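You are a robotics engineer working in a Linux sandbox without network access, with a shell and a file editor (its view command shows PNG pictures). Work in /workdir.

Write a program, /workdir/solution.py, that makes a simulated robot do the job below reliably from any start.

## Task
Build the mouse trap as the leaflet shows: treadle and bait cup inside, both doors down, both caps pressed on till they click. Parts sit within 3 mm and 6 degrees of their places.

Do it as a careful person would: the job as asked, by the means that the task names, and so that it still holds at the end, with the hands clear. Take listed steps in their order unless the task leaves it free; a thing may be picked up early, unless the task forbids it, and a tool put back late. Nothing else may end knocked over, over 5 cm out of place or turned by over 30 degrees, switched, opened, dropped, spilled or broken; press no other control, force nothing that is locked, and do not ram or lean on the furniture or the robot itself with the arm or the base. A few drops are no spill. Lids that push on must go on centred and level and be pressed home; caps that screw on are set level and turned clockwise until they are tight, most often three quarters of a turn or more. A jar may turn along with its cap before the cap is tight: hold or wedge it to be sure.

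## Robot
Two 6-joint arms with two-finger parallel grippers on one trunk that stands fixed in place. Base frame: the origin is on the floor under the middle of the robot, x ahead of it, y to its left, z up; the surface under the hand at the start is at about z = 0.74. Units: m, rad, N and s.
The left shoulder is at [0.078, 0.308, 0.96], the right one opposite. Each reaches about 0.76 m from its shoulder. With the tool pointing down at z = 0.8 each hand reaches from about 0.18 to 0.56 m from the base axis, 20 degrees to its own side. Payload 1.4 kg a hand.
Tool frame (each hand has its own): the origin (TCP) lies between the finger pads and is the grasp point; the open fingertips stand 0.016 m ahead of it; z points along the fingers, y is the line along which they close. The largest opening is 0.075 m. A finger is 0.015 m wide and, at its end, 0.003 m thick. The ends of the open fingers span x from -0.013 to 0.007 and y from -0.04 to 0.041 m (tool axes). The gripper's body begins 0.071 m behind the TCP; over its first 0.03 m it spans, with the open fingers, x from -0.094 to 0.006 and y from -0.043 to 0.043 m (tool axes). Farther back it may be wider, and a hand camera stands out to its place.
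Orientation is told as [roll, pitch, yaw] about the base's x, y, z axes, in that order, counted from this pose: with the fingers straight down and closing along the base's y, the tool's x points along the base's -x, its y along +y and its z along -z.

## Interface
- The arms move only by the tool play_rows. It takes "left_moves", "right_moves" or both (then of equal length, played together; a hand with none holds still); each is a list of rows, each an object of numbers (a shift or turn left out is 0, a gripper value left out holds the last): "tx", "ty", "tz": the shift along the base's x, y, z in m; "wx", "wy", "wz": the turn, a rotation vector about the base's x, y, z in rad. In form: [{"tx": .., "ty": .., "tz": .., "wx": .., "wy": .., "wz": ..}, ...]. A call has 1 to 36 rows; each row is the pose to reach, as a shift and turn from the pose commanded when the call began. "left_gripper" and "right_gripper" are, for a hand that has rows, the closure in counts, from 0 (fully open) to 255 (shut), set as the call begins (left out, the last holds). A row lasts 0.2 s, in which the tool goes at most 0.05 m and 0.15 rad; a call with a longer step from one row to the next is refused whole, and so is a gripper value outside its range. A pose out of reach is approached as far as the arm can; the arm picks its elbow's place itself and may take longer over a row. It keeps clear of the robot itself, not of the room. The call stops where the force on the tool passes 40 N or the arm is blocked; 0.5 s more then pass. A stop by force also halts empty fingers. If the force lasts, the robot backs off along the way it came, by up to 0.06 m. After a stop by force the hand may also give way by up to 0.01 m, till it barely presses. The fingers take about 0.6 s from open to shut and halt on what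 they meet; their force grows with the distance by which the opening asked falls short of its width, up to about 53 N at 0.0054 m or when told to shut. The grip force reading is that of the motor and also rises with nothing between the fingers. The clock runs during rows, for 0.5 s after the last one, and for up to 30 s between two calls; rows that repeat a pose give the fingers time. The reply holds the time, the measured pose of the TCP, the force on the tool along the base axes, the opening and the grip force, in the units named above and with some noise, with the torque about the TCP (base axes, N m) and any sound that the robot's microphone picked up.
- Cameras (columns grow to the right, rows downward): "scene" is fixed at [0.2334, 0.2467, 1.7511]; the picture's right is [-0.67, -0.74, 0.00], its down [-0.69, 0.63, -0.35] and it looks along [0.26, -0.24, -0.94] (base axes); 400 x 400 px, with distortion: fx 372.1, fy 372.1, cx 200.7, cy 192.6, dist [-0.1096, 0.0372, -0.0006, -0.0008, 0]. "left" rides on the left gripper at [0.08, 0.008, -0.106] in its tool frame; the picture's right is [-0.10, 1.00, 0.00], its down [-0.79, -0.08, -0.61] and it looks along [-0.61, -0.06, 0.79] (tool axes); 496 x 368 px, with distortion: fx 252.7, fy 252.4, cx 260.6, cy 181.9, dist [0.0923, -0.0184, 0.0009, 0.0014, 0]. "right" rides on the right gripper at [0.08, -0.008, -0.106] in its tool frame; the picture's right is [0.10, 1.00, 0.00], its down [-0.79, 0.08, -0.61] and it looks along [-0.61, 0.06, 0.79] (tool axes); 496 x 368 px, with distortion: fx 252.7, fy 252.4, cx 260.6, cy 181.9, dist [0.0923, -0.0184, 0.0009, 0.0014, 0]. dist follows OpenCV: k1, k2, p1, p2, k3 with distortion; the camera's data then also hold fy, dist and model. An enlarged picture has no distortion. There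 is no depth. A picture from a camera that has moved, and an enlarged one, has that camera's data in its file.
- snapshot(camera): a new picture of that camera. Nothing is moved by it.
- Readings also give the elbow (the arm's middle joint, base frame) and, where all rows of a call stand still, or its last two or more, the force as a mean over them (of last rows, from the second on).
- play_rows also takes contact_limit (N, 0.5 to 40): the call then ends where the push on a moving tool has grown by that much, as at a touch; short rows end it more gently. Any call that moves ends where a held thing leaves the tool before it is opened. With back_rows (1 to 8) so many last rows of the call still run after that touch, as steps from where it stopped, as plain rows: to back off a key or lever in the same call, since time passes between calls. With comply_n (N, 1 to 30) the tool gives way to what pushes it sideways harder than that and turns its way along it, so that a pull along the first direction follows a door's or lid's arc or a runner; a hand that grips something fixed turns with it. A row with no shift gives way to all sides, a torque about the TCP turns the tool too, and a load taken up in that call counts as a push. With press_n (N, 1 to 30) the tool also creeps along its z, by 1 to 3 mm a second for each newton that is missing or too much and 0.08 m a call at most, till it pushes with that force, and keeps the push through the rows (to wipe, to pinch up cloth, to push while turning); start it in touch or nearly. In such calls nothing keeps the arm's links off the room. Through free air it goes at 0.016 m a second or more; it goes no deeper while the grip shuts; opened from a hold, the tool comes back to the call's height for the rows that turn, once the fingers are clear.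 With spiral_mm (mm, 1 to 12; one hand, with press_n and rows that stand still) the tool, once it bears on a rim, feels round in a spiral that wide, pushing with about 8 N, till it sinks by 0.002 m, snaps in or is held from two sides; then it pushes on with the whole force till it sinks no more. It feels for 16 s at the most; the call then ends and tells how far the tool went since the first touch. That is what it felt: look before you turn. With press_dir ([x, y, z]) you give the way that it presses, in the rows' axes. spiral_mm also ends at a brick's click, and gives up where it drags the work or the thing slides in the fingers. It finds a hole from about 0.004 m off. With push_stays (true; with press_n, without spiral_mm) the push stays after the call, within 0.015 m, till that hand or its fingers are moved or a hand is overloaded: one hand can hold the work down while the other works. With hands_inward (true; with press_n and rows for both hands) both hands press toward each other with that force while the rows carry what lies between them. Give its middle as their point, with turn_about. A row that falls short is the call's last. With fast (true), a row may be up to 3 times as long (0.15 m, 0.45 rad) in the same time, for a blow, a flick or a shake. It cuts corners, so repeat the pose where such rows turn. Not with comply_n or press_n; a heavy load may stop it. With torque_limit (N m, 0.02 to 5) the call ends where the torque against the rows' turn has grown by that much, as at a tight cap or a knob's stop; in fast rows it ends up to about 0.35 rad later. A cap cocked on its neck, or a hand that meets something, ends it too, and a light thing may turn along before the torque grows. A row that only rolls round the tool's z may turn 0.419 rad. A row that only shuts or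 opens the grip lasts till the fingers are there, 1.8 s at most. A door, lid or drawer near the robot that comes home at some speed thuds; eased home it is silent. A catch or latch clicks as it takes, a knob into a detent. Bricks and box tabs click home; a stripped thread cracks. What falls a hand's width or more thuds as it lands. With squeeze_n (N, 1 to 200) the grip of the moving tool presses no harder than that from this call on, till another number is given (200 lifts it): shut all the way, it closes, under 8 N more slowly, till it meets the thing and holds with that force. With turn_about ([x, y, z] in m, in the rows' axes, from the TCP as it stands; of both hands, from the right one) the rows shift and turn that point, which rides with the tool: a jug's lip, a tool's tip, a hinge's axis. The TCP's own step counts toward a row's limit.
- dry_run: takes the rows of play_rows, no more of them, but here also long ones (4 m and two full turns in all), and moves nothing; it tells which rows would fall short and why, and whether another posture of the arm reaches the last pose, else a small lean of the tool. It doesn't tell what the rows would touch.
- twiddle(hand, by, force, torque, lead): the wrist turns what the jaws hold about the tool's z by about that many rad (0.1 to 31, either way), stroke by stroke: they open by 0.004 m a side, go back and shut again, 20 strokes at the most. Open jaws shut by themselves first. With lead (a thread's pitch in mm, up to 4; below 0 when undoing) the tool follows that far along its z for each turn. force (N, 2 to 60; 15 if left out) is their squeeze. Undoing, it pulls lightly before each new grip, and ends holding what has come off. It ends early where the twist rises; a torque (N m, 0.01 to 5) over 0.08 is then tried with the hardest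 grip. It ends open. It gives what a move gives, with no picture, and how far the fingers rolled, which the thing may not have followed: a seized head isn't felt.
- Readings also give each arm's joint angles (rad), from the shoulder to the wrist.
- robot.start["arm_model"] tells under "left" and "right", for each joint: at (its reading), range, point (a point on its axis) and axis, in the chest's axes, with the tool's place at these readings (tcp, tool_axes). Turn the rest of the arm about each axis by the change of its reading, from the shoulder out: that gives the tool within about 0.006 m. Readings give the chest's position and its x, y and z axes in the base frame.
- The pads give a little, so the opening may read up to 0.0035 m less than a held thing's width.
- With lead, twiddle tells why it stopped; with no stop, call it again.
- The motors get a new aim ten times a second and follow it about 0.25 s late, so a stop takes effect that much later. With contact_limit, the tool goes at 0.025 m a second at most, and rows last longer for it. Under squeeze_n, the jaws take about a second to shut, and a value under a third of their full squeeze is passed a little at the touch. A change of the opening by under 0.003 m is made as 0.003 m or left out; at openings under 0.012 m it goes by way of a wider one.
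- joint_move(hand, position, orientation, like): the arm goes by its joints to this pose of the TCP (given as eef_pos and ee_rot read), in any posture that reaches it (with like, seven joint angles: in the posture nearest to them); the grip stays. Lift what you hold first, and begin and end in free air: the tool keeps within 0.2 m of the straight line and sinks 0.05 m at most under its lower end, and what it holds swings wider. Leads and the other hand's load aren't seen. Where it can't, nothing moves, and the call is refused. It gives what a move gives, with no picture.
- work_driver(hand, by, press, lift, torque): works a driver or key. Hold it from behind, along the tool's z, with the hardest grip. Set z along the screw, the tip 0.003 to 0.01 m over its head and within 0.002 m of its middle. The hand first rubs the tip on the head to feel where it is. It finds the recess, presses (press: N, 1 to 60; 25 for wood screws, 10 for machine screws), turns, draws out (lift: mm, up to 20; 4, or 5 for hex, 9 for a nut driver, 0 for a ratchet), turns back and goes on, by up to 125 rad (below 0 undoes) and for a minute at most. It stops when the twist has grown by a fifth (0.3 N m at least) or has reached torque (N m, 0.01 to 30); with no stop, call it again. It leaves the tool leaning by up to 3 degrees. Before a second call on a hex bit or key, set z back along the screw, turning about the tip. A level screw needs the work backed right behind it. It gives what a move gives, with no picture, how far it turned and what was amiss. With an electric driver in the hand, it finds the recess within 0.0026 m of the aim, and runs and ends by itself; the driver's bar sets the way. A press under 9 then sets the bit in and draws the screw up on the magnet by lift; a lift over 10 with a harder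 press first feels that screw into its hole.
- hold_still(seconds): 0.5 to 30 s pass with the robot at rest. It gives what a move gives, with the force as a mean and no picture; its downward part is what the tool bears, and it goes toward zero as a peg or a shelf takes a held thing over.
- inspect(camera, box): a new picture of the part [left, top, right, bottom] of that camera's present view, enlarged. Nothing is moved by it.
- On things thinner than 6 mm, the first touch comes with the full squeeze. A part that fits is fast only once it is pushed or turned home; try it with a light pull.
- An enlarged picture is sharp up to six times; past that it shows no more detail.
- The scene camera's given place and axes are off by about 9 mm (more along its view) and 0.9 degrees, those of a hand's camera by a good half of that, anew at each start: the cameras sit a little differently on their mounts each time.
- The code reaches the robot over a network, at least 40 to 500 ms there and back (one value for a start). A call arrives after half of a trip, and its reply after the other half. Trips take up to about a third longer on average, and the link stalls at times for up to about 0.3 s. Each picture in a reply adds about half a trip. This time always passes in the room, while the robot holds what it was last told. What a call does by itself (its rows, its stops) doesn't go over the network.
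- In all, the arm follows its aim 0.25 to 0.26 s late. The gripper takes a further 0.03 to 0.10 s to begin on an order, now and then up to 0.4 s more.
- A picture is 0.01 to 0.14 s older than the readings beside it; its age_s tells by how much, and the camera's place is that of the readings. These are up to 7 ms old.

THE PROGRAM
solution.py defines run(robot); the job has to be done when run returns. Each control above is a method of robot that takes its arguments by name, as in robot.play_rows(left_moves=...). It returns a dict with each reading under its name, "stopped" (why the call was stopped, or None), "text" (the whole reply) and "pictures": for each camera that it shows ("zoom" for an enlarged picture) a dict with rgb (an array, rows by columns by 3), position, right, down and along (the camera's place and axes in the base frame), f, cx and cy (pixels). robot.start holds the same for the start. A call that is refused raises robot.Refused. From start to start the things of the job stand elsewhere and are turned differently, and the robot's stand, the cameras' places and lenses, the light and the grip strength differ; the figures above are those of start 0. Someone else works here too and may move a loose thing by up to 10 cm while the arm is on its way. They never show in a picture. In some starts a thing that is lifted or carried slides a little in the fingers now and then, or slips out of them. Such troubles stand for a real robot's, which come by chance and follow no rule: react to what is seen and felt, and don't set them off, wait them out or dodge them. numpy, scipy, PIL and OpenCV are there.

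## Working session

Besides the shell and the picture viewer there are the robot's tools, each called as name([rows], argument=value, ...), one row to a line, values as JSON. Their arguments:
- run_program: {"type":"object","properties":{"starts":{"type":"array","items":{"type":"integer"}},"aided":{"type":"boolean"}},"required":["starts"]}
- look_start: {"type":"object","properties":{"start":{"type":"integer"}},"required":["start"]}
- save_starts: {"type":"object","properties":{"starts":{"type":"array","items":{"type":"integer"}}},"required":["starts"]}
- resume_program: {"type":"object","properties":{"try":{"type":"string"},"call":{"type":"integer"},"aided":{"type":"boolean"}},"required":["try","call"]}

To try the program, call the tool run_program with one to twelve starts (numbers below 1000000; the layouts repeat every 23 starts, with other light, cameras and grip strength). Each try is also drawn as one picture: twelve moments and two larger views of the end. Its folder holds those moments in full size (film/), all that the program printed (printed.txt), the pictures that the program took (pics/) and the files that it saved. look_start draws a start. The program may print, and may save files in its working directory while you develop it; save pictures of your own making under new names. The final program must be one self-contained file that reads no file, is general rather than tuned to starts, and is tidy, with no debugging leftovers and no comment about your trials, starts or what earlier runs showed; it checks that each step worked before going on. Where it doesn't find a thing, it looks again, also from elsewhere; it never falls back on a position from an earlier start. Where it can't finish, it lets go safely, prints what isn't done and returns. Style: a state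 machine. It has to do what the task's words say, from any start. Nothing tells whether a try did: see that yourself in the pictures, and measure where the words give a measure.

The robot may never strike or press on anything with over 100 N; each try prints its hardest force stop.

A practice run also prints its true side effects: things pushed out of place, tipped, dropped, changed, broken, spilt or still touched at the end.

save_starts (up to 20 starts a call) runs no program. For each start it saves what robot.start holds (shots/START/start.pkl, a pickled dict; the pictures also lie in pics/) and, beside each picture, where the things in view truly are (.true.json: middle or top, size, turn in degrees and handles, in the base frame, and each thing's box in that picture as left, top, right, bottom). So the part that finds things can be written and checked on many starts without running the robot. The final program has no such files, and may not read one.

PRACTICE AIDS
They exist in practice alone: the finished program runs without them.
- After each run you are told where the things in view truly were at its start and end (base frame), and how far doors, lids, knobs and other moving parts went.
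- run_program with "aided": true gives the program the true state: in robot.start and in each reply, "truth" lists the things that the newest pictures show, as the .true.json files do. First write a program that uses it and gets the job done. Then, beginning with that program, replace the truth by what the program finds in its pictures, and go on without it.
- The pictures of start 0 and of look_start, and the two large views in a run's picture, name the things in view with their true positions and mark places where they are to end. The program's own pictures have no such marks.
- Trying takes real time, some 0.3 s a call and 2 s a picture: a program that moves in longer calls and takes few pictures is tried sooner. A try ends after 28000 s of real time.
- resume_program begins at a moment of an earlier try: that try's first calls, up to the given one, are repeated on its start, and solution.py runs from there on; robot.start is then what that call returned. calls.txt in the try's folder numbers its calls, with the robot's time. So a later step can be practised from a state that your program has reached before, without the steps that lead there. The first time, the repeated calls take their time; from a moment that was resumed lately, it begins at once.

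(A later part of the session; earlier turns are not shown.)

```bash
cd /workdir; cat src/d_rig.py src/g_world.py
```

```text
# ---------------------------------------------------------------- calibration

def camera_mount(name):
    s = SIDE[name]
    u, _, vt = np.linalg.svd([[-0.0975 * s, -0.787, -0.6092], [0.9952, -0.0771 * s, -0.0596 * s], [0, -0.6121, 0.7908]])
    return pose(u @ vt, (0.08, 0.008 * s, -0.106))


class Calibration:
    """A Kalman filter over each arm's joint offsets, sag and camera mount, the scene camera and the board."""
    ARM, SCENE, BOARD = {"left": 0, "right": 18}, slice(36, 42), slice(42, 48)
    PLAY = np.array([2.5, 1.5, 1.5, 2.0, 2.0, 2.0]) * 1e-3

    def __init__(self, scene):
        arm = np.r_[[0.04] * 6, 0, 0.002, 0.003, 0.006, 0.015, 0, 4 * MM, 4 * MM, 6 * MM, [0.5 * DEG] * 3]
        self.P = np.diag(np.r_[arm, arm, 7 * MM, 7 * MM, 12 * MM, [0.8 * DEG] * 3, np.zeros(6)] ** 2)
        self.x = np.zeros(48)
        self.x[[7, 8, 9, 10]] = self.x[[25, 26, 27, 28]] = 0.001, 0.003, 0.008, 0.025
        self.given = {"scene": scene, "board": np.eye(4), **{name: camera_mount(name) for name in SIDE}}

    def offsets(self, name):
        return self.x[self.ARM[name]:][:6]

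    def error(self, name, q):
        return self.offsets(name) + self.x[self.ARM[name]:][6:12] * gravity_load(name, q)

    def mount(self, name):
        return self.given[name] @ exp6(self.x[self.ARM[name]:][12:18])

    def scene(self):
        return self.given["scene"] @ exp6(self.x[self.SCENE])

    def board(self):
        return self.given["board"] @ exp6(self.x[self.BOARD])

    def set_board(self, T, doubt):
        self.given["board"] = T
        self.x[self.BOARD] = self.P[self.BOARD] = self.P[:, self.BOARD] = 0
        self.loosen_board(doubt)

    def loosen_board(self, doubt):
        self.P[self.BOARD, self.BOARD] += np.diag(np.array([1, 1, 0, 0, 0, 8]) * doubt) ** 2

    def expect(self, measure, name=None):
        """A pose that follows from the state, how it changes with the state, and its covariance."""
        T, J = measure(), np.zeros((6, 48))
        for k in np.flatnonzero(np.diag(self.P)):
            self.x[k] += 1e-6
            D = inv(T) @ measure()
            self.x[k] -= 1e-6
            J[:, k] = D[[0, 1, 2, 2, 0, 1], [3, 3, 3, 1, 2, 0]] / 1e-6
        S = J @ self.P @ J.T + np.linalg.inv(belief(0.15, 0.05))
        if name:
            play = J[:, self.ARM[name]:][:, :6] * self.PLAY
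            S += play @ play.T
        return T, J, S

    def absorb(self, expected, match):
        """Takes in a fit that was made with the expected pose and covariance as its prior."""
        T, J, S = expected
        gain = self.P @ J.T @ np.linalg.inv(S)
        self.x += gain @ log6(inv(T) @ match.T)
        self.P -= gain @ (S - np.linalg.inv(match.information)) @ gain.T
        self.P = (self.P + self.P.T) / 2


# ---------------------------------------------------------------- one arm

OPEN, STEP = 75 * MM, 4.5 * MM
PAD = shift(-1.5 * MM, 0, 8 * MM)
REST = np.array([0, -0.5, 2.1, 1.25, np.pi / 2, 0])


def in_fingers(hold, mm, degrees):
    """Prior for a held thing: the pads fix it, but for a shift in their plane and a turn in it."""
    to_pad = carried(inv(PAD) @ hold)
    return to_pad.T @ belief((mm, 0.3, mm), (0.8, degrees, 0.8)) @ to_pad


class Trouble(Exception):
    """Something keeps the present step from going on."""


class Hand:
    """An arm with its gripper and camera.

    q is the joint angles as read, and aim is where the joints come to rest, on average, under the present command.
    load is the thing in the fingers, hold its pose in the tool frame, and held the mean and prior for measuring that.
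    """

    def __init__(self, robot, name, calibration):
        self.robot, self.name, self.calibration = robot, name, calibration
        self.lens = View(robot.start["pictures"][name])
        self.read(robot.start)
        self.aim, self.looks = self.joints(), 0
        self.load = self.hold = self.held = None

    def read(self, reply):
        self.q = np.delete(reply[self.name + "_joint angles"], 2)
        self.width = reply[self.name + "_width"]
        self.text = reply.get("text", "")

    def joints(self):
        return self.q + self.calibration.error(self.name, self.q)

    def tool(self):
        return forward(self.name, self.joints())

    def mount(self):
        return self.calibration.mount(self.name)

    def camera(self):
        return self.tool() @ self.mount()

    def aimed(self):
        return forward(self.name, self.aim)

    def as_read(self, q):
        """The tool pose that the robot reads when its joints truly stand at q."""
        return forward(self.name, q - self.calibration.error(self.name, q - self.calibration.error(self.name, q)))

    def allows(self, q):
        return within_limits(q, 0.1, 0.75) & within_limits(q - self.calibration.offsets(self.name), 0.1, 0.6)

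    def strain(self, T):
        """How awkward tool poses are for this arm; infinite where it cannot take them."""
        q = inverse(self.name, T)
        cost = ((np.maximum(1.3 - q[..., 2], 0) / 0.55) ** 2 + 0.5 * (q[..., 3] / 1.45) ** 8
                + 0.5 * (q[..., 4] - np.pi / 2) ** 2 + 0.7 * (q[..., 5] / 1.95) ** 6)
        return np.where(self.allows(q), cost, np.inf)

    def play(self, aims, **options):
        """Aims at these joint angles, one row for each; tells whether all rows were played."""
        for k in range(0, len(aims), 36):
            start, rows = self.as_read(self.aim), []
            for T in map(self.as_read, aims[k:k + 36]):
                step = np.r_[T[:3, 3] - start[:3, 3], Rotation.from_matrix(T[:3, :3] @ start[:3, :3].T).as_rotvec()]
                rows.append(dict(zip(("tx", "ty", "tz", "wx", "wy", "wz"), step.tolist())))
            reply = self.robot.play_rows(**{self.name + "_moves": rows}, **options)
            self.read(reply)
            if reply["stopped"]:
                self.aim, self.looks = self.joints(), 0
                return False
            self.aim = aims[k:k + 36][-1]
        return True

    def steps(self, way, stride, start=None):
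        """The way through these joint angles, cut into rows that go no farther than stride."""
        if not np.isfinite(way).all():
            raise Trouble("a pose is out of reach")
        rows = [self.aim if start is None else start]
        for q in way:
            poses = forward(self.name, np.linspace(rows[-1], q, 7))
            longest = max(max(d / stride, a / min(0.12, 5 * stride)) for d, a in map(gap, poses, poses[1:]))
            rows += list(np.linspace(rows[-1], q, int(6 * longest) + 2)[1:])
        return rows[1:]

    def go(self, rows):
        if not self.play(rows):
            raise Trouble("the arm was stopped")

    def travel(self, way, stride):
        self.aim, self.looks = self.joints(), 0
        self.go(self.steps(way, stride))

    def rise(self, height, onward=()):
        """Goes slowly straight up, then briskly along the onward joint angles."""
        heights = np.linspace(0, max(height, MM), int(max(height, 0) / (10 * MM)) + 2)[1:]
        rows = self.steps([inverse(self.name, shift(z=z) @ self.aimed()) for z in heights], 0.006)
        self.go(rows + self.steps(onward, 0.02, rows[-1]))

    def settle(self, T, via=()):
        """Comes to T from a little above, each joint always from the same side, so that friction acts alike."""
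        if len(via):
            self.aim, self.looks = self.joints(), 0
        q = inverse(self.name, T)
        up = 3 * (q - inverse(self.name, shift(z=-5 * MM) @ T))
        back = np.where(np.abs(up) > 0.016, up, np.where(up < -0.003, -0.016, 0.016))
        self.go(self.steps([*via, q + back], 0.015) + [q + back * k / 3 for k in (3, 2, 1, 0)])

    def reckon(self, moved, free=True):
        """Takes in a look that showed the work moved by so much. In free air it also tells where the arm rests."""
        aim = moved @ self.aimed()
        if free:
            self.looks = 1 if gap(aim, self.tool())[0] > 3 * MM else min(self.looks + 1, 3)
            aim = blend(aim, self.tool(), 1 / self.looks)
        q = inverse(self.name, aim)
        self.aim = q if np.isfinite(q).all() else self.joints()

    def descend(self, T):
        """Goes straight down onto T in short steps till something holds it up; returns how far above T it ends."""
        height = max(self.aimed()[2, 3] - T[2, 3], 0)
        for z in np.linspace(height, 0, int(height / STEP) + 2):
            rows = self.steps([inverse(self.name, shift(z=z) @ T)], STEP)
            if not self.play(rows + rows[-1:]) or self.tool()[2, 3] - T[2, 3] - z > STEP:
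                break
        return self.tool()[2, 3] - T[2, 3]

    def press(self, force):
        self.play([self.aim] * 15, press_n=force, press_dir=[0, 0, -1])
        self.aim = self.joints()

    def relax(self):
        """Takes back the part of the command that only presses on something."""
        self.play(self.steps([self.joints()], 0.003))

    def grip(self, width, squeeze=200):
        counts = round(255 * (1 - np.clip(width, 0, OPEN) / OPEN))
        self.play([self.aim] * 7, squeeze_n=squeeze, **{self.name + "_gripper": counts})

    def take(self, thing, hold):
        self.load, thing.stand, thing.quality = thing, None, 0.0
        self.trust(hold, 1.2, 0.7)

    def trust(self, hold, mm, degrees):
        self.hold, self.held = hold, (hold, in_fingers(hold, mm, degrees))

    def picture(self, points=None, margin=0):
        """A picture that frames these world points with a margin in pixels, or else the whole view."""
        size = self.lens.size
        middle, span = size / 2, size
        if points is not None:
            uv = np.clip(self.lens.pixels(apply(inv(self.camera()), points)), 0, size)
            span = size * np.clip(((np.ptp(uv, axis=0) + 2 * margin) / size).max(), 0.42, 1)
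            middle = np.clip((uv.min(0) + uv.max(0)) / 2, span / 2, size - span / 2)
        box = np.r_[middle - span / 2, middle + span / 2].round().astype(int).tolist()
        return View(self.robot.inspect(camera=self.name, box=box)["pictures"]["zoom"])


# ---------------------------------------------------------------- what stands where

SAFE_Z = TABLE_Z + 0.11
TUCKED = np.array([-0.15, 1.75, 1.2])
BARE_HAND = [(gripper_shape(OPEN), np.eye(4))]


def lowest(shape, T):
    return (shape.hull @ T[2, :3]).min() + T[2, 3]


def arms_apart(name, q, other, other_q):
    distances = np.linalg.norm(balls(name, q)[..., None, :] - balls(other, other_q), axis=-1)
    return (distances - RADII - RADII[:, None]).min() > 0.025


class World:
    """The table and all that is known to stand on it.

    built maps each filled seat to its part's pose on the board, whose shape takes the part in. ghosts are
    sightings that proved false.
    """

    def __init__(self):
        self.table, self.frame, self.board = Table(), Thing(FRAME, np.eye(4)), None
        self.things, self.built, self.ghosts = [self.frame], {}, []

    def of(self, *kinds):
        return [thing for thing in self.things if thing.kind in kinds]

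    def open_seats(self):
        return [seat for seat in LEAFLET_STEPS if seat not in self.built]

    def missing(self):
        """The kinds of the parts that are still needed and not found, once for each part."""
        wanted = [seat.kind for seat in self.open_seats()]
        return [kind for kind in PARTS for _ in range(wanted.count(kind) - len(self.of(kind)))]

    def add(self, kind, T):
        thing = Thing(kind, T)
        self.things.append(thing)
        if kind is DOOR:
            thing.stand = self.add(RACK, T)
        if kind in PARTS:
            self.table.include(T[:2, 3] + 0.08 * unit(T[:2, 3]))
        return thing

    def move(self, thing, T):
        for one in filter(None, (thing, thing.stand)):
            one.T = T

    def forget(self, thing):
        self.things = [one for one in self.things if one not in (thing, thing.stand)]

    def assembly(self, without=None):
        parts = [(seat.kind.shape, T) for seat, T in self.built.items() if seat is not without]
        return joined([(BOARD.shape, np.eye(4))] + parts)

    def build_in(self, thing, seat, local):
        self.forget(thing)
        self.built[seat] = local
        self.board.shape = self.assembly()

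    def in_way(self, name, q, bodies, skip=(), margin=0.0):
        """The things that the arm at q comes too near to. bodies are (shape, pose in the tool frame), gripper first.

        The table and the walls count as the robot's frame, which cannot be moved either.
        """
        tool, centres, radii = forward(name, q), balls(name, q)[:ARM_BALLS], RADII[:ARM_BALLS] + margin
        bodies = [(shape, tool @ at) for shape, at in bodies]
        corners = np.vstack([apply(T, shape.hull) for shape, T in bodies])
        if (corners[:, 2].min() < TABLE_Z + margin or apply(tool, bodies[0][0].corners[-1])[:, 2].min() < TABLE_Z + 0.008
                or self.table.inside(corners)[1].min() < 0.02 + margin or (self.table.inside(centres)[1] < radii).any()):
            return [self.frame]
        return [thing for thing in self.things if thing not in skip and (
            any(not apart(shape, T, thing.shape, thing.T, margin + thing.kind.berth) for shape, T in bodies)
            or thing is not self.frame and (thing.shape.distance(apply(inv(thing.T), centres)) < radii).any())]

    def route(self, hand, goal, other):
        """Joint angles to pass on a clear way from the arm's present ones to the goal, or None."""
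        start, name = hand.joints(), hand.name
        bodies = [(gripper_shape(hand.width), np.eye(4))] + ([(hand.load.shape, hand.hold)] if hand.load else [])
        skip, floor = [hand.load], SAFE_Z + 0.04 if self.missing() else SAFE_Z - 0.025
        ends = [forward(name, q) for q in (start, goal)]
        floor = min([floor] + [lowest(shape, T @ at) - 0.005 for shape, at in bodies for T in ends])

        close = set(self.in_way(name, start, bodies, skip))

        def clear(q):
            T = forward(name, q)
            gone, left = (np.linalg.norm(T[:3, 3] - end[:3, 3]) for end in ends)
            hit = set(self.in_way(name, q, bodies, skip, min(0.016, 0.2 * min(gone, left) - 0.003)))
            return (min(lowest(shape, T @ at) for shape, at in bodies) > floor
                    and arms_apart(name, q, other.name, other.joints()) and not (hit - close if gone < 0.06 else hit))

        for share in (0, 0.1, 0.2, 0.4, 0.7, 1):
            way = np.array([start, start, goal, goal])
            way[1:3, 1:4] += share * (TUCKED - way[1:3, 1:4])
            if all(clear(q) for a, b in zip(way, way[1:])
                   for q in np.linspace(a, b, int((np.abs(b - a) * [2, 2, 2, 1, 1, 0.6]).max() / 0.1) + 2)[1:]):
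                return way[1:] if share else way[3:]
        return None

    def room(self, shape, poses, others):
        """How far a shape at each of these poses stays from the others and from the table's edges, seen from above."""
        cell, corner = 0.004, np.array([-0.1, -1.0])
        cells = np.dstack(np.mgrid[:325, :500]) * cell + corner
        free = np.uint8(np.minimum(*self.table.inside(cells)) > 0.01)
        for other in others:
            for corners in other.shape.corners:
                ij = np.int32(np.rint((apply(other.T, corners)[:, :2] - corner) / cell))
                cv2.fillConvexPoly(free, cv2.convexHull(ij[:, ::-1].copy()), 0)
        distance = cv2.distanceTransform(free, cv2.DIST_L2, 5) * cell
        counts = ((shape.high - shape.low) / 0.02).astype(int) + 2
        foot = np.stack(np.meshgrid(*map(np.linspace, shape.low[:2], shape.high[:2], counts[:2]))).reshape(2, -1)
        ij = np.rint((poses[:, :2, :2] @ foot + poses[:, :2, 3:] - corner[:, None]) / cell).astype(int)
        return distance[ij[:, 0].clip(0, 324), ij[:, 1].clip(0, 499)].min(1)
```

```bash
cd /workdir; cat src/f_find.py src/i_eyes.py
```

```text
# ---------------------------------------------------------------- finding things

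WOOD_SPREAD, WHITE = np.float32([0.06, 0.065, 0.28]), np.float32([-0.24, 0.27, 0.75])


def commonest_brown(colours):
    colours = colours[::len(colours) // 4000 + 1]
    trials = colours[::len(colours) // 80 + 1]
    alike = np.linalg.norm((trials[:, None] - colours) / WOOD_SPREAD, axis=2) < 1.2
    best = np.argmax(alike.sum(1) * np.clip(trials[:, 0] / 0.15, 0.05, 1))
    return np.median(colours[np.linalg.norm((colours - trials[best]) / WOOD_SPREAD, axis=1) < 2], axis=0)


class Table:
    """The rectangle round all of the table top that was seen. Its own x points away from the robot."""

    def __init__(self):
        self.start_anew()

    def start_anew(self):
        self.cells = np.zeros((0, 2), np.float32)

    def take_in(self, view, camera):
        x, y = np.mgrid[0:1.2:0.005, -1:1:0.005]
        points = apply(inv(camera), np.dstack([x, y, np.full(x.shape, TABLE_Z)]))
        uv = view.pixels(points)
        colours, seen = sample(view.tints(1.0), uv), view.shows(uv) & (points[..., 2] > 0)
        wood = commonest_brown(colours[seen & (x > 0.25) & (np.hypot(x, y) < 0.8)])
        top = np.uint8(seen & (np.linalg.norm((colours - wood) / WOOD_SPREAD, axis=2) < 2.8))
        top = cv2.morphologyEx(top, cv2.MORPH_OPEN, np.ones((7, 7)))
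        _, labels, stats, _ = cv2.connectedComponentsWithStats(cv2.dilate(top, np.ones((9, 9))))
        self.include(np.dstack([x, y])[(labels == 1 + np.argmax(stats[1:, 4])) & (top > 0)])

    def include(self, cells):
        self.cells = cv2.convexHull(np.float32(np.vstack([self.cells, cells])))[:, 0]
        yaws = np.arange(-90, 90) * DEG
        spans = np.ptp(self.cells @ [np.cos(yaws), np.sin(yaws)], axis=0)
        self.T = turn(2, yaws[np.argmin(spans * np.roll(spans, 90) + 0.01 * spans)])
        self.low, self.high = (self.cells @ self.T[:2, :2]).min(0), (self.cells @ self.T[:2, :2]).max(0)

    def inside(self, points):
        """How far points lie within the front edge, and within the other three, where walls stand."""
        u, v = np.moveaxis(points[..., :2] @ self.T[:2, :2], -1, 0)
        return u - self.low[0], np.minimum(self.high[0] - u, np.minimum(v - self.low[1], self.high[1] - v))


def on_table(T, mm, degrees, slack=1.5):
    """Prior for a thing at world pose T that may be elsewhere on the table, but hardly above it or tilted."""
    upright = carried(pose(T[:3, :3]))
    return upright.T @ belief((mm, mm, slack), (0.4 * slack, 0.4 * slack, degrees)) @ upright


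class Sight:
    """A view of the table from a camera whose pose is known, to be searched for things."""

    def __init__(self, view, camera, table, known=()):
        self.view, self.camera, self.back, self.table = view, camera, inv(camera), table
        self.covered, self.screens, self.maps = view.blind.copy(), [], {}
        for thing in known:
            self.cover(thing.shape, thing.T)
        uv = np.dstack(np.meshgrid(*(np.arange(0, n, 4) for n in view.size)))
        ground = self.ground(uv, TABLE_Z)
        top = (np.minimum(*table.inside(ground)) > 0) & (self.covered[::4, ::4] == 0)
        self.wood = commonest_brown(view.tints(1.0)[::4, ::4][top]) if top.sum() > 50 else None
        self.scale = view.f / np.median(apply(self.back, ground[top])[:, 2]) if top.any() else view.f
        over = [np.minimum(*table.inside(self.ground(uv, TABLE_Z + z))) > -0.02 for z in (0, 0.09)]
        self.over = cv2.resize(np.uint8(over[0] | over[1]), view.size.tolist(), interpolation=cv2.INTER_NEAREST)

    def ground(self, uv, z):
        """Where the rays of these pixels come down to height z."""
        rays = self.view.rays(uv) @ self.camera[:3, :3].T
        return self.camera[:3, 3] + rays * (z - self.camera[2, 3]) / np.minimum(rays[..., 2:], -1e-3)

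    def cover(self, shape, T):
        self.covered |= cv2.dilate(silhouette(self.view, shape.corners, self.back @ T), np.ones((3, 3)))
        self.screens.append((shape, self.back @ T, 0.5 * MM))

    def evidence(self, kind, gloss):
        """For each pixel: near 1 for the kind's colour, near -1 for the table's, 0 where something covers it."""
        if (kind, gloss) not in self.maps:
            colours = self.view.tints(round(2.5 * MM * self.scale) + 1 if kind is TUNNEL else 1.0) - self.wood
            off, shine = ((colour - kind.look.colour) / kind.look.spread for colour in (colours, WHITE))
            if gloss:
                off -= np.clip(cv2.transform(off, shine[None]) / (shine @ shine), 0, gloss)[..., None] * shine
            own, wood = (np.exp(-0.5 * cv2.transform(d * d, np.ones((1, 3)))) for d in (off, colours / WOOD_SPREAD))
            self.maps[kind, gloss] = (own - wood - 0.004) / (own + wood + 0.012) * (kind is LEAFLET or self.over)
        return self.maps[kind, gloss] * (1 - self.covered)

    def shade(self, kind, T, evidence, reach):
        """Slides the kind's coloured patch over the evidence; returns its best score and the pose there."""
        C = apply(self.back @ T, np.vstack(kind.patch))
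        uv = self.view.pixels(C)
        if C[:, 2].min() < 0.03 or np.ptp(uv, axis=0).max() > 2 * self.view.size[0]:
            return 0.0, T
        step = int(np.ptp(uv, axis=0).max() / 60) + 1
        low, size = uv.min(0).astype(int) - 3 * step, (np.ptp(uv, axis=0).astype(int) // step + 7) * step
        reach = (int(reach) // step + 1) * step
        mask, around = (cv2.resize(np.float32(image), None, fx=1 / step, fy=1 / step, interpolation=cv2.INTER_AREA)
                        for image in (silhouette(self.view, kind.patch, self.back @ T, low, size),
                                      window(evidence, low - reach, low + size + reach)))
        rim = cv2.dilate(mask, np.ones((7, 7))) - cv2.dilate(mask, np.ones((3, 3)))
        score = (cv2.matchTemplate(around, mask / (mask.sum() + 1), cv2.TM_CCORR)
                 - cv2.matchTemplate(np.maximum(around, 0), 0.7 * rim / (rim.sum() + 1), cv2.TM_CCORR))
        _, best, _, at = cv2.minMaxLoc(score)
        return best, self.moved(T, apply(self.camera, C.mean(0)), step * np.array(at) - reach)

    def moved(self, T, point, offset):
        """Pose T slid over the table so that a point of it moves by offset in the picture."""
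        return shift(*(self.ground(self.view.pixels(apply(self.back, point)) + offset, point[2]) - point)) @ T

    def spots(self, kind, evidence):
        """Patches of the kind's colour over the table, likeliest first: where they lie and their size in pixels."""
        corners, found = np.vstack(kind.patch), []
        _, _, stats, centres = cv2.connectedComponentsWithStats(cv2.dilate(np.uint8(evidence > 0.4), np.ones((3, 3))))
        for (x, y, w, h, area), centre in zip(stats[1:], centres[1:]):
            if area < 25:
                continue
            place = self.ground(centre, kind.rest + corners[:, 2].mean())
            full = np.sort(np.ptp(corners, axis=0))[1:].prod() * (self.view.f / apply(self.back, place)[2]) ** 2
            if min(self.table.inside(place)) > -0.04 and area > 0.08 * full:
                mass = np.maximum(evidence[y:y + h, x:x + w], 0).sum()
                found.append((min(mass / full, 1) / max(area / full / 3, 1), place, max(w, h)))
        return [spot[1:] for spot in sorted(found, key=lambda spot: -spot[0])[:6]]

    def judge(self, kind, T, evidence):
        """Lays the kind's edges on the picture near pose T; returns how well edges and colour agree, and the pose."""
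        view, shape = self.view, kind.shape
        offset, _ = slide(view, shape, self.back @ T, (3 * MM + 0.04 * shape.size) * self.scale + 2, self.screens, 1.5)
        T = self.moved(T, apply(T, shape.points.mean(0)), offset)
        match = fit([view], shape, self.back @ T, on_table(T, 5, 1 if kind.round else 6), self.screens, (4, 2.5, 1.5))
        T = self.camera @ match.T
        colour = self.shade(kind, T, evidence, 0)[0]
        return (match.quality * min(1, match.count / 12) + 0.5 * colour) * (colour > 0.1), T

    def guesses(self, kind, place, extent, evidence):
        """The poses in which the kind's patch covers a spot best."""
        yaws = [0] if kind.round else np.arange(0, 360 / kind.folds, 10) * DEG
        if kind is LEAFLET:
            yaws = yaw_of(self.table.T) + np.arange(-130, -40, 10) * DEG
        reach, middle = max(extent / 2, 0.3 * kind.shape.size * self.scale), np.vstack(kind.patch).mean(0)
        tried = [self.shade(kind, flat(*place[:2], kind.rest, yaw) @ shift(*-middle[:2]), evidence, reach)
                 for yaw in yaws]
        scores = np.array([score for score, _ in tried])
        peaks = (scores >= np.maximum(np.roll(scores, 1), np.roll(scores, -1))) & (scores > max(0.08, scores.max() / 2))
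        return [self.shade(kind, tried[k][1], evidence, reach / 3)[1] for k in np.argsort(-scores) if peaks[k]][:4]

    def bare(self, thing):
        """Whether the bare table shows where this thing should be."""
        kind = thing.kind
        if self.wood is None:
            return False
        evidence, T = self.evidence(kind, kind.look.gloss), thing.T
        return self.shade(kind, T, evidence, 0)[0] < -0.5 and self.shade(kind, T, evidence, 8 * MM * self.scale)[0] < 0

    def search(self, kind):
        """The pose of the likeliest thing of this kind that is not yet covered, or None."""
        best = 0.76, None
        for gloss in sorted({0, kind.look.gloss}) if self.wood is not None else ():
            evidence = self.evidence(kind, gloss)
            for place, extent in self.spots(kind, evidence):
                judged = [self.judge(kind, T, evidence) for T in self.guesses(kind, place, extent, evidence)]
                best = max([best] + judged, key=lambda one: one[0])
                if best[0] > 1.0:
                    return best[1]
        return best[1]


def blind_arm(view, camera, name, q):
    """Marks where an arm stands in another camera's view."""
    gripper = silhouette(view, gripper_shape(OPEN).corners, inv(camera) @ forward(name, q))
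    view.blind |= cv2.dilate(gripper, np.ones((15, 15)))
    for centre, radius in zip(apply(inv(camera), balls(name, q)), RADII[:ARM_BALLS]):
        if centre[2] > radius:
            size = radius * view.f * np.linalg.norm(centre) / centre[2] ** 2
            cv2.circle(view.blind, np.rint(view.pixels(centre)).astype(int).tolist(), int(size), 1, -1)


# ---------------------------------------------------------------- looking

GOOD_FIT = 0.45
FINE, COARSE = (5, 3.5, 2.5, 1.5, 1), (12, 10, 8, 6, 4, 2.5, 1.5, 1)


def levelled(kind, T):
    return flat(*T[:2, 3], kind.rest, yaw_of(T))


def best_of(matches):
    return max(matches, key=lambda match: match.quality * min(1, match.count / 12))


def track(views, shape, T, prior, screens, reach, widths=FINE):
    """The better of the fits from the expected pose and from the likeliest place within reach of it."""
    view = views[0]
    offset, _ = slide(view, shape, T, min(reach * view.f / max(apply(T, shape.middle)[2], 0.1), 150), screens,
                      2.0 if widths is FINE else 3.0)
    starts = [T] + [swung(view, shape, T, offset)] * bool(np.linalg.norm(offset) > 2)
    return best_of([fit(views, shape, start, prior, screens, widths, T) for start in starts])


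def track_part(view, kind, T, prior, screens, reach):
    """Tracks a part that lies loose, and makes sure that the fit is not one of its echoes."""
    match = track([view], kind.shape, T, prior, screens, reach)
    for _ in range(2 * bool(kind.echoes)):
        other = best_of([fit([view], kind.shape, match.T @ echo, prior, screens, FINE[1:]) for echo in kind.echoes])
        if other.quality < match.quality + 0.03:
            break
        match = other
    return match


class Eyes:
    """Keeps the world and the calibration in step with what the cameras show."""

    def __init__(self, robot, world, hands, calibration):
        self.robot, self.world, self.hands, self.calibration = robot, world, hands, calibration

    def scene_view(self):
        whole = self.robot.snapshot(camera="scene")["pictures"]["scene"]
        size = np.tile(whole["rgb"].shape[1::-1], 2)
        boxes = [(size * [x, y, x + 6, y + 6] // 16).tolist() for y in (0, 5, 10) for x in (0, 5, 10)]
        view = stitched(whole, [self.robot.inspect(camera="scene", box=box)["pictures"]["zoom"] for box in boxes])
        camera = self.calibration.scene()
        self.world.table.take_in(View(whole), camera)
        view.blind |= silhouette(view, FRAME.shape.corners[:1], inv(camera))
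        for hand in self.hands:
            blind_arm(view, camera, hand.name, hand.joints())
        return view, camera

    def hand_view(self, hand):
        view = hand.picture()
        fingers = silhouette(view, gripper_shape(hand.width, False).corners, inv(hand.mount()))
        view.blind |= cv2.dilate(fingers, np.ones((11, 11)))
        return view, hand.camera()

    def screens(self, hand, *skip):
        """All that may hide something from the hand's camera."""
        back = inv(hand.camera())
        if hand.load:
            hand.load.T = hand.tool() @ hand.hold
        return [(gripper_shape(hand.width, False), inv(hand.mount()), MM)] + [
            (thing.shape, back @ thing.T, 0.5 * MM) for thing in self.world.things[1:] if thing not in skip]

    def find_bench(self, view, camera):
        """Finds the leaflet and the board in a view of the scene camera."""
        world, calibration = self.world, self.calibration
        sight = Sight(view, camera, world.table)
        leaflet = sight.search(LEAFLET)
        if leaflet is not None:
            world.things = [thing for thing in world.things if thing.kind is not LEAFLET]
            world.add(LEAFLET, leaflet)
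            sight.cover(LEAFLET.shape, leaflet)
        board = None if world.board else sight.search(BOARD)
        if board is not None:
            calibration.set_board(levelled(BOARD, board), 0.05)
            expected = calibration.expect(lambda: inv(calibration.scene()) @ calibration.board())
            calibration.absorb(expected, fit([view], BOARD.shape, expected[0], np.linalg.inv(expected[2])))
            world.board = world.add(BOARD, calibration.board())

    def audit(self, view, camera, things):
        """Forgets those of the things in whose place the bare table shows."""
        sight = Sight(view, camera, self.world.table, self.world.of(LEAFLET, BOARD))
        for thing in things:
            if sight.bare(thing):
                self.world.forget(thing)

    def take_stock(self, view, camera):
        """Searches a view for the parts that are missing."""
        world = self.world
        sight = Sight(view, camera, world.table, world.of(LEAFLET, BOARD, *PARTS) + world.ghosts)
        for kind in PARTS:
            while kind in world.missing() and (T := sight.search(kind)) is not None:
                sight.cover(kind.shape, world.add(kind, levelled(kind, T)).T)
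            for rack in world.of(RACK) if kind is DOOR else ():
                sight.cover(rack.shape, rack.T)

    def measure_fingers(self, hand, reach):
        """Learns from the fingers in the picture how the camera sits on the hand."""
        shape = finger_outline(hand.width)
        view = hand.picture(apply(hand.tool(), shape.points), 30)
        expected = T, _, S = self.calibration.expect(lambda: inv(hand.mount()))
        start = glided(view, shape, T, slide(view, shape, T, reach)[0], Z)
        match = fit([view], shape, start, np.linalg.inv(S), (), (8, 5, 3, 2, 1.2, 1) if reach > 5 else (3, 2, 1.2, 1), T)
        if match.quality > 0.3:
            self.calibration.absorb(expected, match)

    def expect_board(self, hand):
        return self.calibration.expect(lambda: inv(hand.camera()) @ self.calibration.board(), hand.name)

    def measure_board(self, hand, views, reach=0.01, learn=True):
        """The board's pose as the hand sees it, or None. Without learn the arm may be bent by a push."""
        board, screens = self.world.board, self.screens(hand, self.world.board)
        expected = T, _, S = self.expect_board(hand)
        slack = carried(inv(T) @ inv(hand.mount()))
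        slack = 0 if learn else slack @ np.linalg.inv(belief(3, 0.7)) @ slack.T
        match = track(views, board.shape, T, np.linalg.inv(S + slack), screens, reach, FINE if reach < 0.02 else COARSE)
        if match.quality < GOOD_FIT or match.count < 30:
            return None
        seen = hand.camera() @ match.T
        if learn:
            surprise = log6(inv(T) @ match.T)
            match.chi = surprise @ np.linalg.solve(S, surprise)
            if match.chi > 40:
                self.calibration.loosen_board(np.linalg.norm(surprise[:3]) + MM)
                expected = self.expect_board(hand)
                match = fit(views, board.shape, match.T, np.linalg.inv(expected[2]), screens, mean=T)
            self.calibration.absorb(expected, match)
            board.T = self.calibration.board()
            seen = hand.camera() @ match.T
        return seen

    def measure_loose(self, hand, thing):
        """The pose of a thing on the table as the hand sees it from near by, or None."""
        view = hand.picture(apply(thing.T, thing.shape.hull), 25)
        if thing is self.world.board:
            return self.measure_board(hand, [view])
        camera, screens = hand.camera(), self.screens(hand, thing)
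        prior = on_table(thing.T, 4, 0.5 if thing.kind.round else 4)
        match = track_part(view, thing.kind, inv(camera) @ thing.T, prior, screens, 6 * MM)
        if match.quality < GOOD_FIT:
            return None
        self.world.move(thing, levelled(thing.kind, camera @ match.T))
        return camera @ match.T

    def find_again(self, hand, thing):
        """Looks for a part in and round the place where it was last seen; tells whether it is found."""
        world, kind = self.world, thing.kind
        view, camera = self.hand_view(hand)
        screens, back = self.screens(hand, thing, thing.stand), inv(camera)
        known = [one for one in world.of(LEAFLET, BOARD, *PARTS) if one is not thing]
        places = [thing.T, Sight(view, camera, world.table, known).search(kind)]
        matches = [track([view], thing.shape, back @ T, on_table(T, 5, 0.5 if kind.round else 5), screens, 8 * MM)
                   for T in places if T is not None]
        matches[0].quality += 0.05
        match = best_of(matches)
        self.audit(view, camera, [one for one in self.near(thing.T) if one is not thing])
        if match.quality < GOOD_FIT:
            return False
        T = levelled(kind, camera @ match.T)
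        world.move(thing, min(T @ kind.turns, key=lambda like: gap(like, thing.T)[1]))
        return self.measure_loose(hand, thing) is not None or gap(thing.T, places[0])[0] > 0.02

    def near(self, T):
        return [one for one in self.world.of(*PARTS) if np.linalg.norm(one.T[:2, 3] - T[:2, 3]) < 0.16]

    def measure_held(self, hand):
        """Measures how the thing sits in the fingers, and whether it has slid in them; returns the picture."""
        thing, mount = hand.load, hand.mount()
        view = hand.picture(apply(hand.tool() @ hand.hold, thing.shape.hull), 40)
        screens, (mean, prior) = self.screens(hand, thing), hand.held
        widths = FINE[2:] if thing.quality else FINE
        match = fit([view], thing.shape, inv(mount) @ hand.hold, prior, screens, widths, inv(mount) @ mean)
        if match.quality < max(GOOD_FIT + 0.1, thing.quality - 0.06):
            wide = in_fingers(hand.hold, 6, 12)
            slips = [PAD @ exp6([x * MM, 0, z * MM, 0, angle * DEG, 0]) @ inv(PAD) @ hand.hold
                     for x, z in ((0, 0), (0, 4), (0, 8), (4, 2), (-4, 2)) for angle in (0, -7, 7, -16, 16)]
            other = best_of([fit([view], thing.shape, inv(mount) @ T, wide, screens, (8, 5, 3, 1.5, 1)) for T in slips])
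            if other.quality > max(GOOD_FIT, match.quality + 0.1):
                match = other
                hand.trust(mount @ match.T, 1.2, 1.5)
        if match.quality > 0.3:
            hand.hold = mount @ match.T
            if not thing.quality:
                hand.trust(hand.hold, 0.5, 0.4)
        thing.quality = match.quality
        return view

    def measure_built(self, hand, kind, local, rest):
        """The pose on the board of a part that should be at local, or None; rest is the board without it."""
        board = self.world.board
        views = [hand.picture(apply(board.T @ local, kind.shape.hull), 40), hand.picture()]
        board.shape = joined([(rest, np.eye(4)), (kind.shape, local)])
        seen = self.measure_board(hand, views)
        board.shape = rest
        if seen is None:
            return None
        T = inv(hand.camera()) @ seen
        prior = belief((1.5, 1.5, 1.5), (1, 1, 0.5 if kind.round else 2))
        match = track(views[:1], kind.shape, T @ local, prior, self.screens(hand, board) + [(rest, T, 0)], 5 * MM)
        return inv(T) @ match.T if match.quality > GOOD_FIT else None
```

```bash
cd /workdir; cat src/h_plan.py
```

```text
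# ---------------------------------------------------------------- planning

DETOUR = 2.5


def way_up(hand, tool, rise, height, slant):
    """Joint angles from a tool pose up by height, or None.

    Above rise the hand backs off by that share of its lean, and it may be drawn in to stay in reach.
    """
    inward, way = unit((arm_base(hand.name) - tool[:3, 3]) * [1, 1, 0]), []
    back = -slant * tool[:3, 2] * [1, 1, 0] / max(-tool[2, 2], 0.6)
    for dz in np.r_[np.linspace(0, rise, int(rise / 0.025) + 2), np.linspace(rise, height, 5)[1:]]:
        pulls = np.arange(0, 0.1 if dz > rise else 0.001, 0.005)
        q = inverse(hand.name, np.array([shift(*(pull * inward + (dz - rise) * (dz > rise) * back + dz * Z)) @ tool
                                         for pull in pulls]))
        if not hand.allows(q).any():
            return None
        way.append(q[np.argmax(hand.allows(q))])
    return way


def rise_at(kind, seat=None):
    """How far a thing has to go straight up to be well clear of where it stands."""
    return seat.gate + 0.02 if seat else 0.04 if kind is DOOR else 0.025


class Hold:
    """A hand holding a thing at pose T by a grip.

    opening is that of the fingers before or after, way leads up from there, and blockers are in the way.
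    """

    def __init__(self, hand, thing, grip, T, seat, opening, way, blockers):
        self.hand, self.thing, self.grip, self.T, self.seat = hand, thing, grip, T, seat
        self.opening, self.way, self.blockers, self.cost = opening, way, blockers, grip.cost + DETOUR * len(blockers)
        self.rise, self.upper, self.local = rise_at(thing.kind, seat), way[-4:], None


class Planner:
    """Chooses the next thing to move, as a pair of holds: where it is taken and where it is put."""

    def __init__(self, world, hands):
        self.world, self.hands = world, hands
        self.failed, self.board_moves = [], 0

    def strains(self, hand, kind, poses, grip, seat=None):
        """The strain of holding a thing at each pose, in each of its like turns."""
        tools = poses[..., None, :, :] @ kind.turns @ grip.G
        return np.maximum(hand.strain(tools), hand.strain(shift(z=rise_at(kind, seat)) @ tools))

    def hidden(self, hold):
        """The share of the held thing that the hand's camera does not see, just above its place."""
        thing, T = hold.thing, shift(z=hold.seat.gate - 0.004 if hold.seat else 0.004) @ hold.T
        points = apply(T, thing.shape.points[::len(thing.shape.points) // 20 + 1])
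        camera, lens = T @ hold.grip.G @ hold.hand.mount(), hold.hand.lens
        eye, hidden = camera[:3, 3], ~lens.shows(lens.pixels(apply(inv(camera), points)), 10)
        for other in self.world.things:
            if other is not thing and other.kind is not RACK and np.linalg.norm(other.T[:2, 3] - T[:2, 3]) < 0.2:
                hidden |= other.shape.hides(apply(inv(other.T), eye), apply(inv(other.T), points))
        return hidden.mean()

    def hold_at(self, hand, thing, grip, T, seat):
        """The hold on the thing at just this pose; None if it is out of reach or something fixed is in the way."""
        world, tool, rise = self.world, T @ grip.G, rise_at(thing.kind, seat)
        least = snug(thing.shape, grip)
        if least > OPEN - 7 * MM:
            return None
        opening = np.clip(least + (10 if seat else 19) * MM, 13 * MM, OPEN)
        gripper, movable = gripper_shape(opening), set(world.of(*PARTS)) - set(world.of(DOOR))
        height = max(rise + 0.01, SAFE_Z - min(lowest(gripper, tool), lowest(thing.shape, T)))
        swung_to = tool @ inv(grip.after.G)
        found = []
        for slant in (0.7, 0):
            way = way_up(hand, tool, rise, height, slant)
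            if way is None:
                continue
            hit = {one for q in way for one in world.in_way(hand.name, q, [(gripper, np.eye(4))], [thing], -MM * bool(seat))}
            hit |= {one for one in world.things if grip.after is not grip and one is not thing
                    and not apart(thing.shape, swung_to, one.shape, one.T, 2 * MM)}
            if hit <= movable:
                found.append(Hold(hand, thing, grip, T, seat, opening, way, [one for one in world.things if one in hit]))
                if not hit:
                    break
        return min(found, key=lambda hold: hold.cost, default=None)

    def hold(self, hand, thing, grip, T, seat=None):
        """The best hold with this hand and grip on the thing at pose T or a like one, or None."""
        strains, best = self.strains(hand, thing.kind, T, grip, seat), None
        for k in np.argsort(strains)[:12]:
            if strains[k] + grip.cost >= (best.cost - 0.1 if best else np.inf):
                break
            hold = self.hold_at(hand, thing, grip, T @ thing.kind.turns[k], seat)
            if hold:
                apart_from = [gap(tool, hold.T @ grip.G) for one, tool in self.failed if one is hand]
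                hold.cost += strains[k] + 3 * self.hidden(hold) + sum(d < 0.02 and a < 0.15 for d, a in apart_from)
                best = hold if not best or hold.cost < best.cost else best
        return best

    def holds(self, thing, T, seat=None, slack=2.2):
        """The holds on the thing at pose T that are within slack of the best one, best first."""
        tries = [(self.strains(hand, thing.kind, T, grip, seat).min() + grip.cost, hand, grip)
                 for hand in self.hands for grip in thing.kind.grips if not seat or grip.after is grip]
        found, best = [], np.inf
        for least, hand, grip in sorted(tries, key=lambda one: one[0]):
            if least >= best + slack:
                break
            hold = self.hold(hand, thing, grip, T, seat)
            if hold:
                found, best = found + [hold], min(best, hold.cost)
        return sorted(found, key=lambda hold: hold.cost)

    def viewpoints(self, hand, points, count, other):
        """Postures in which the hand's camera sees the points above the fingers, near by and unlike each other."""
        q = np.random.default_rng(0).uniform((-0.8, -0.6, 0.9, -0.3, 1.0, -1.6), (1.5, 1.2, 2.6, 1.4, 2.15, 1.6), (40000, 6))
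        tools = forward(hand.name, q)
        cameras = tools @ hand.mount()
        C = (points - cameras[:, None, :3, 3]) @ cameras[:, :3, :3]
        uv = hand.lens.pixels(C)
        good = (hand.lens.shows(uv, 25).all(1) & (uv[..., 1].mean(1) < hand.lens.centre[1] - 25)
                & (tools[:, 2, 3] > SAFE_Z + 0.08) & (tools[:, 2, 2] < -0.6))
        q, distance, novelty = q[good], np.linalg.norm(C[good].mean(1), axis=1), np.full(good.sum(), 1.5)
        while count and np.isfinite(novelty).any():
            k = np.argmax(novelty - 3 * distance)
            novelty[k] = -np.inf
            if (not self.world.in_way(hand.name, q[k], BARE_HAND, margin=0.05)
                    and self.world.route(hand, q[k], other) is not None):
                yield q[k]
                count, novelty = count - 1, np.minimum(novelty, np.linalg.norm((q - q[k]) * [1.5, 1, 1, 1, 1.5, 0.6], axis=1))

    def spots(self, kind, yaws):
        """Poses all over the table."""
        x, y, yaw = np.meshgrid(np.arange(0.2, 0.72, 0.025), np.arange(-0.6, 0.6, 0.025), yaws)
        poses = turn(2, yaw.ravel())
        poses[:, :3, 3] = np.c_[x.ravel(), y.ravel(), np.full(x.size, kind.rest)]
        return poses[np.minimum(*self.world.table.inside(poses[:, :3, 3])) > 0.04]

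    def set_down(self, picks, onward=(), reserved=()):
        """The best of the picks with a hold on a free spot from which one of the onward holds can follow."""
        thing, best = picks[0].thing, (np.inf, None, None)
        kind, world, picks, onward = thing.kind, self.world, picks[:8], (onward or picks)[:8]
        spots = self.spots(kind, [0] if kind.round else np.arange(0, 360 / kind.folds, 30) * DEG)
        room = world.room(kind.shape, spots, [one for one in world.things + list(reserved) if one is not thing])
        spots, room = spots[room > 0.025], room[room > 0.025]
        crowd = 12 * np.maximum(0.11 - room, 0) + 0.5 * np.linalg.norm(spots[:, :2, 3] - thing.T[:2, 3], axis=1)
        there, on = (np.array([hold.cost + self.strains(hold.hand, kind, spots, hold.grip.after).min(1)
                               + hold.grip.after.cost for hold in holds]) for holds in (picks, onward))
        estimates = crowd + there.min(0) + on.min(0)
        for n in np.argsort(estimates)[:200]:
            if estimates[n] >= best[0] - 0.2:
                break
            pick, last = picks[np.argmin(there[:, n])], onward[np.argmin(on[:, n])]
            place = self.hold(pick.hand, thing, pick.grip.after, spots[n])
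            again = place and not place.blockers and self.hold(last.hand, thing, last.grip.after, spots[n])
            if again:
                best = min(best, (crowd[n] + pick.cost + place.cost + again.cost + last.cost, pick, place),
                           key=lambda option: option[0])
        return best

    def cleared(self, pick, place, depth=2):
        """The move itself, or the one that first takes a loose thing out of its way."""
        for hold in (pick, place):
            if hold.blockers:
                space = Thing(Kind("hand", gripper_shape(hold.opening)), hold.T @ hold.grip.G)
                return self.aside(hold.blockers[0], [space], depth)
        return pick, place

    def aside(self, thing, reserved, depth=2):
        picks = self.holds(thing, thing.T)
        _, pick, place = self.set_down(picks, (), reserved) if picks and depth else (None, None, None)
        return pick and self.cleared(pick, place, depth - 1)

    def part_move(self, seat):
        """The next move that brings a part to this seat, or nearer to it; None if there is none."""
        options, things = [], self.world.of(seat.kind)
        for thing in things:
            T = self.world.board.T @ seat.T
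            picks = self.holds(thing, thing.T, None, np.inf if seat.kind is DOOR else 2.2)
            places = self.holds(thing, T, seat, np.inf if seat.kind is DOOR else 2.2)
            direct = [(pick.cost + place.cost, pick, place) for pick in picks for place in places
                      if pick.hand is place.hand and pick.grip.after is place.grip]
            options += direct
            if picks and places and seat.kind is not DOOR and all(option[0] > DETOUR + 0.5 for option in direct):
                cost, pick, place = self.set_down(picks, places)
                options += [(cost + DETOUR, pick, place)] if pick else []
        moves = (self.cleared(pick, place) for _, pick, place in sorted(options, key=lambda option: option[0])[:4])
        move = next(filter(None, moves), None)
        if move:
            move[1].local = inv(self.world.board.T) @ move[1].T
        return move

    def board_costs(self, poses):
        """An estimate of how awkward the rest of the work is with the board at each of these poses."""
        total = np.zeros(len(poses))
        for seat in self.world.open_seats():
            kind, best = seat.kind, np.full(len(poses), 12.0)
            if kind not in (GUIDE, TUNNEL, DOOR, HANDLE):
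                continue
            starts = np.array([thing.T for thing in self.world.of(kind)])
            for hand in self.hands:
                for grip in kind.grips:
                    if grip.after is grip and grip.cost < 1.15:
                        pick = self.strains(hand, kind, starts, grip).min(1).mean() + grip.cost
                        pick = pick if kind is DOOR else min(pick, DETOUR + 1)
                        place = self.strains(hand, kind, poses @ seat.T, grip, seat).min(1) + grip.cost
                        best = np.minimum(best, pick + 1.5 * place)
            total += best
        return total

    def board_move(self, worth):
        """A move that brings the board to a place that is better by more than worth, or makes room there."""
        world, board = self.world, self.world.board
        now = self.board_costs(board.T[None])[0] - worth
        if now < 0 or self.board_moves > 2:
            return None
        spots = self.spots(BOARD, yaw_of(board.T) + np.arange(-90, 91, 15) * DEG)
        spots = spots[np.hypot(spots[:, 0, 3], spots[:, 1, 3]) < 0.58]
        spots = spots[world.room(board.shape, spots, world.of(FRAME, RACK, LEAFLET)) > 0.02]
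        costs = (self.board_costs(spots) + 3 * np.linalg.norm(spots[:, :2, 3] - board.T[:2, 3], axis=1)
                 + np.array([abs(yaw_of(inv(board.T) @ T)) for T in spots]))
        spots, costs, loose = spots[costs < now], costs[costs < now], world.of(*PARTS)
        room = np.array([world.room(board.shape, spots, [thing]) for thing in loose])
        costs += np.where(room < 0.014, DETOUR, 15 * np.maximum(0.035 - room, 0)).sum(0)
        picks = self.holds(board, board.T, None, 1.2) if (costs < now).any() else []
        for n in np.argsort(costs)[:40 if picks else 0]:
            if costs[n] >= now:
                break
            usable = [(pick.cost + self.strains(pick.hand, BOARD, spots[n], pick.grip)[0], pick)
                      for pick in picks]
            for cost, pick in sorted(usable, key=lambda option: option[0])[:3]:
                place = self.hold(pick.hand, board, pick.grip, spots[n])
                if place:
                    crowding = [thing for thing, distance in zip(loose, room[:, n]) if distance < 0.014]
                    move = self.aside(crowding[0], [Thing(BOARD, spots[n])]) if crowding else self.cleared(pick, place)
                    if move:
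                        return move
        return None

    def next_move(self):
        return (not self.world.built and self.board_move(DETOUR) or self.part_move(self.world.open_seats()[0])
                or self.world.of(TUNNEL) and self.board_move(0.5) or None)
```

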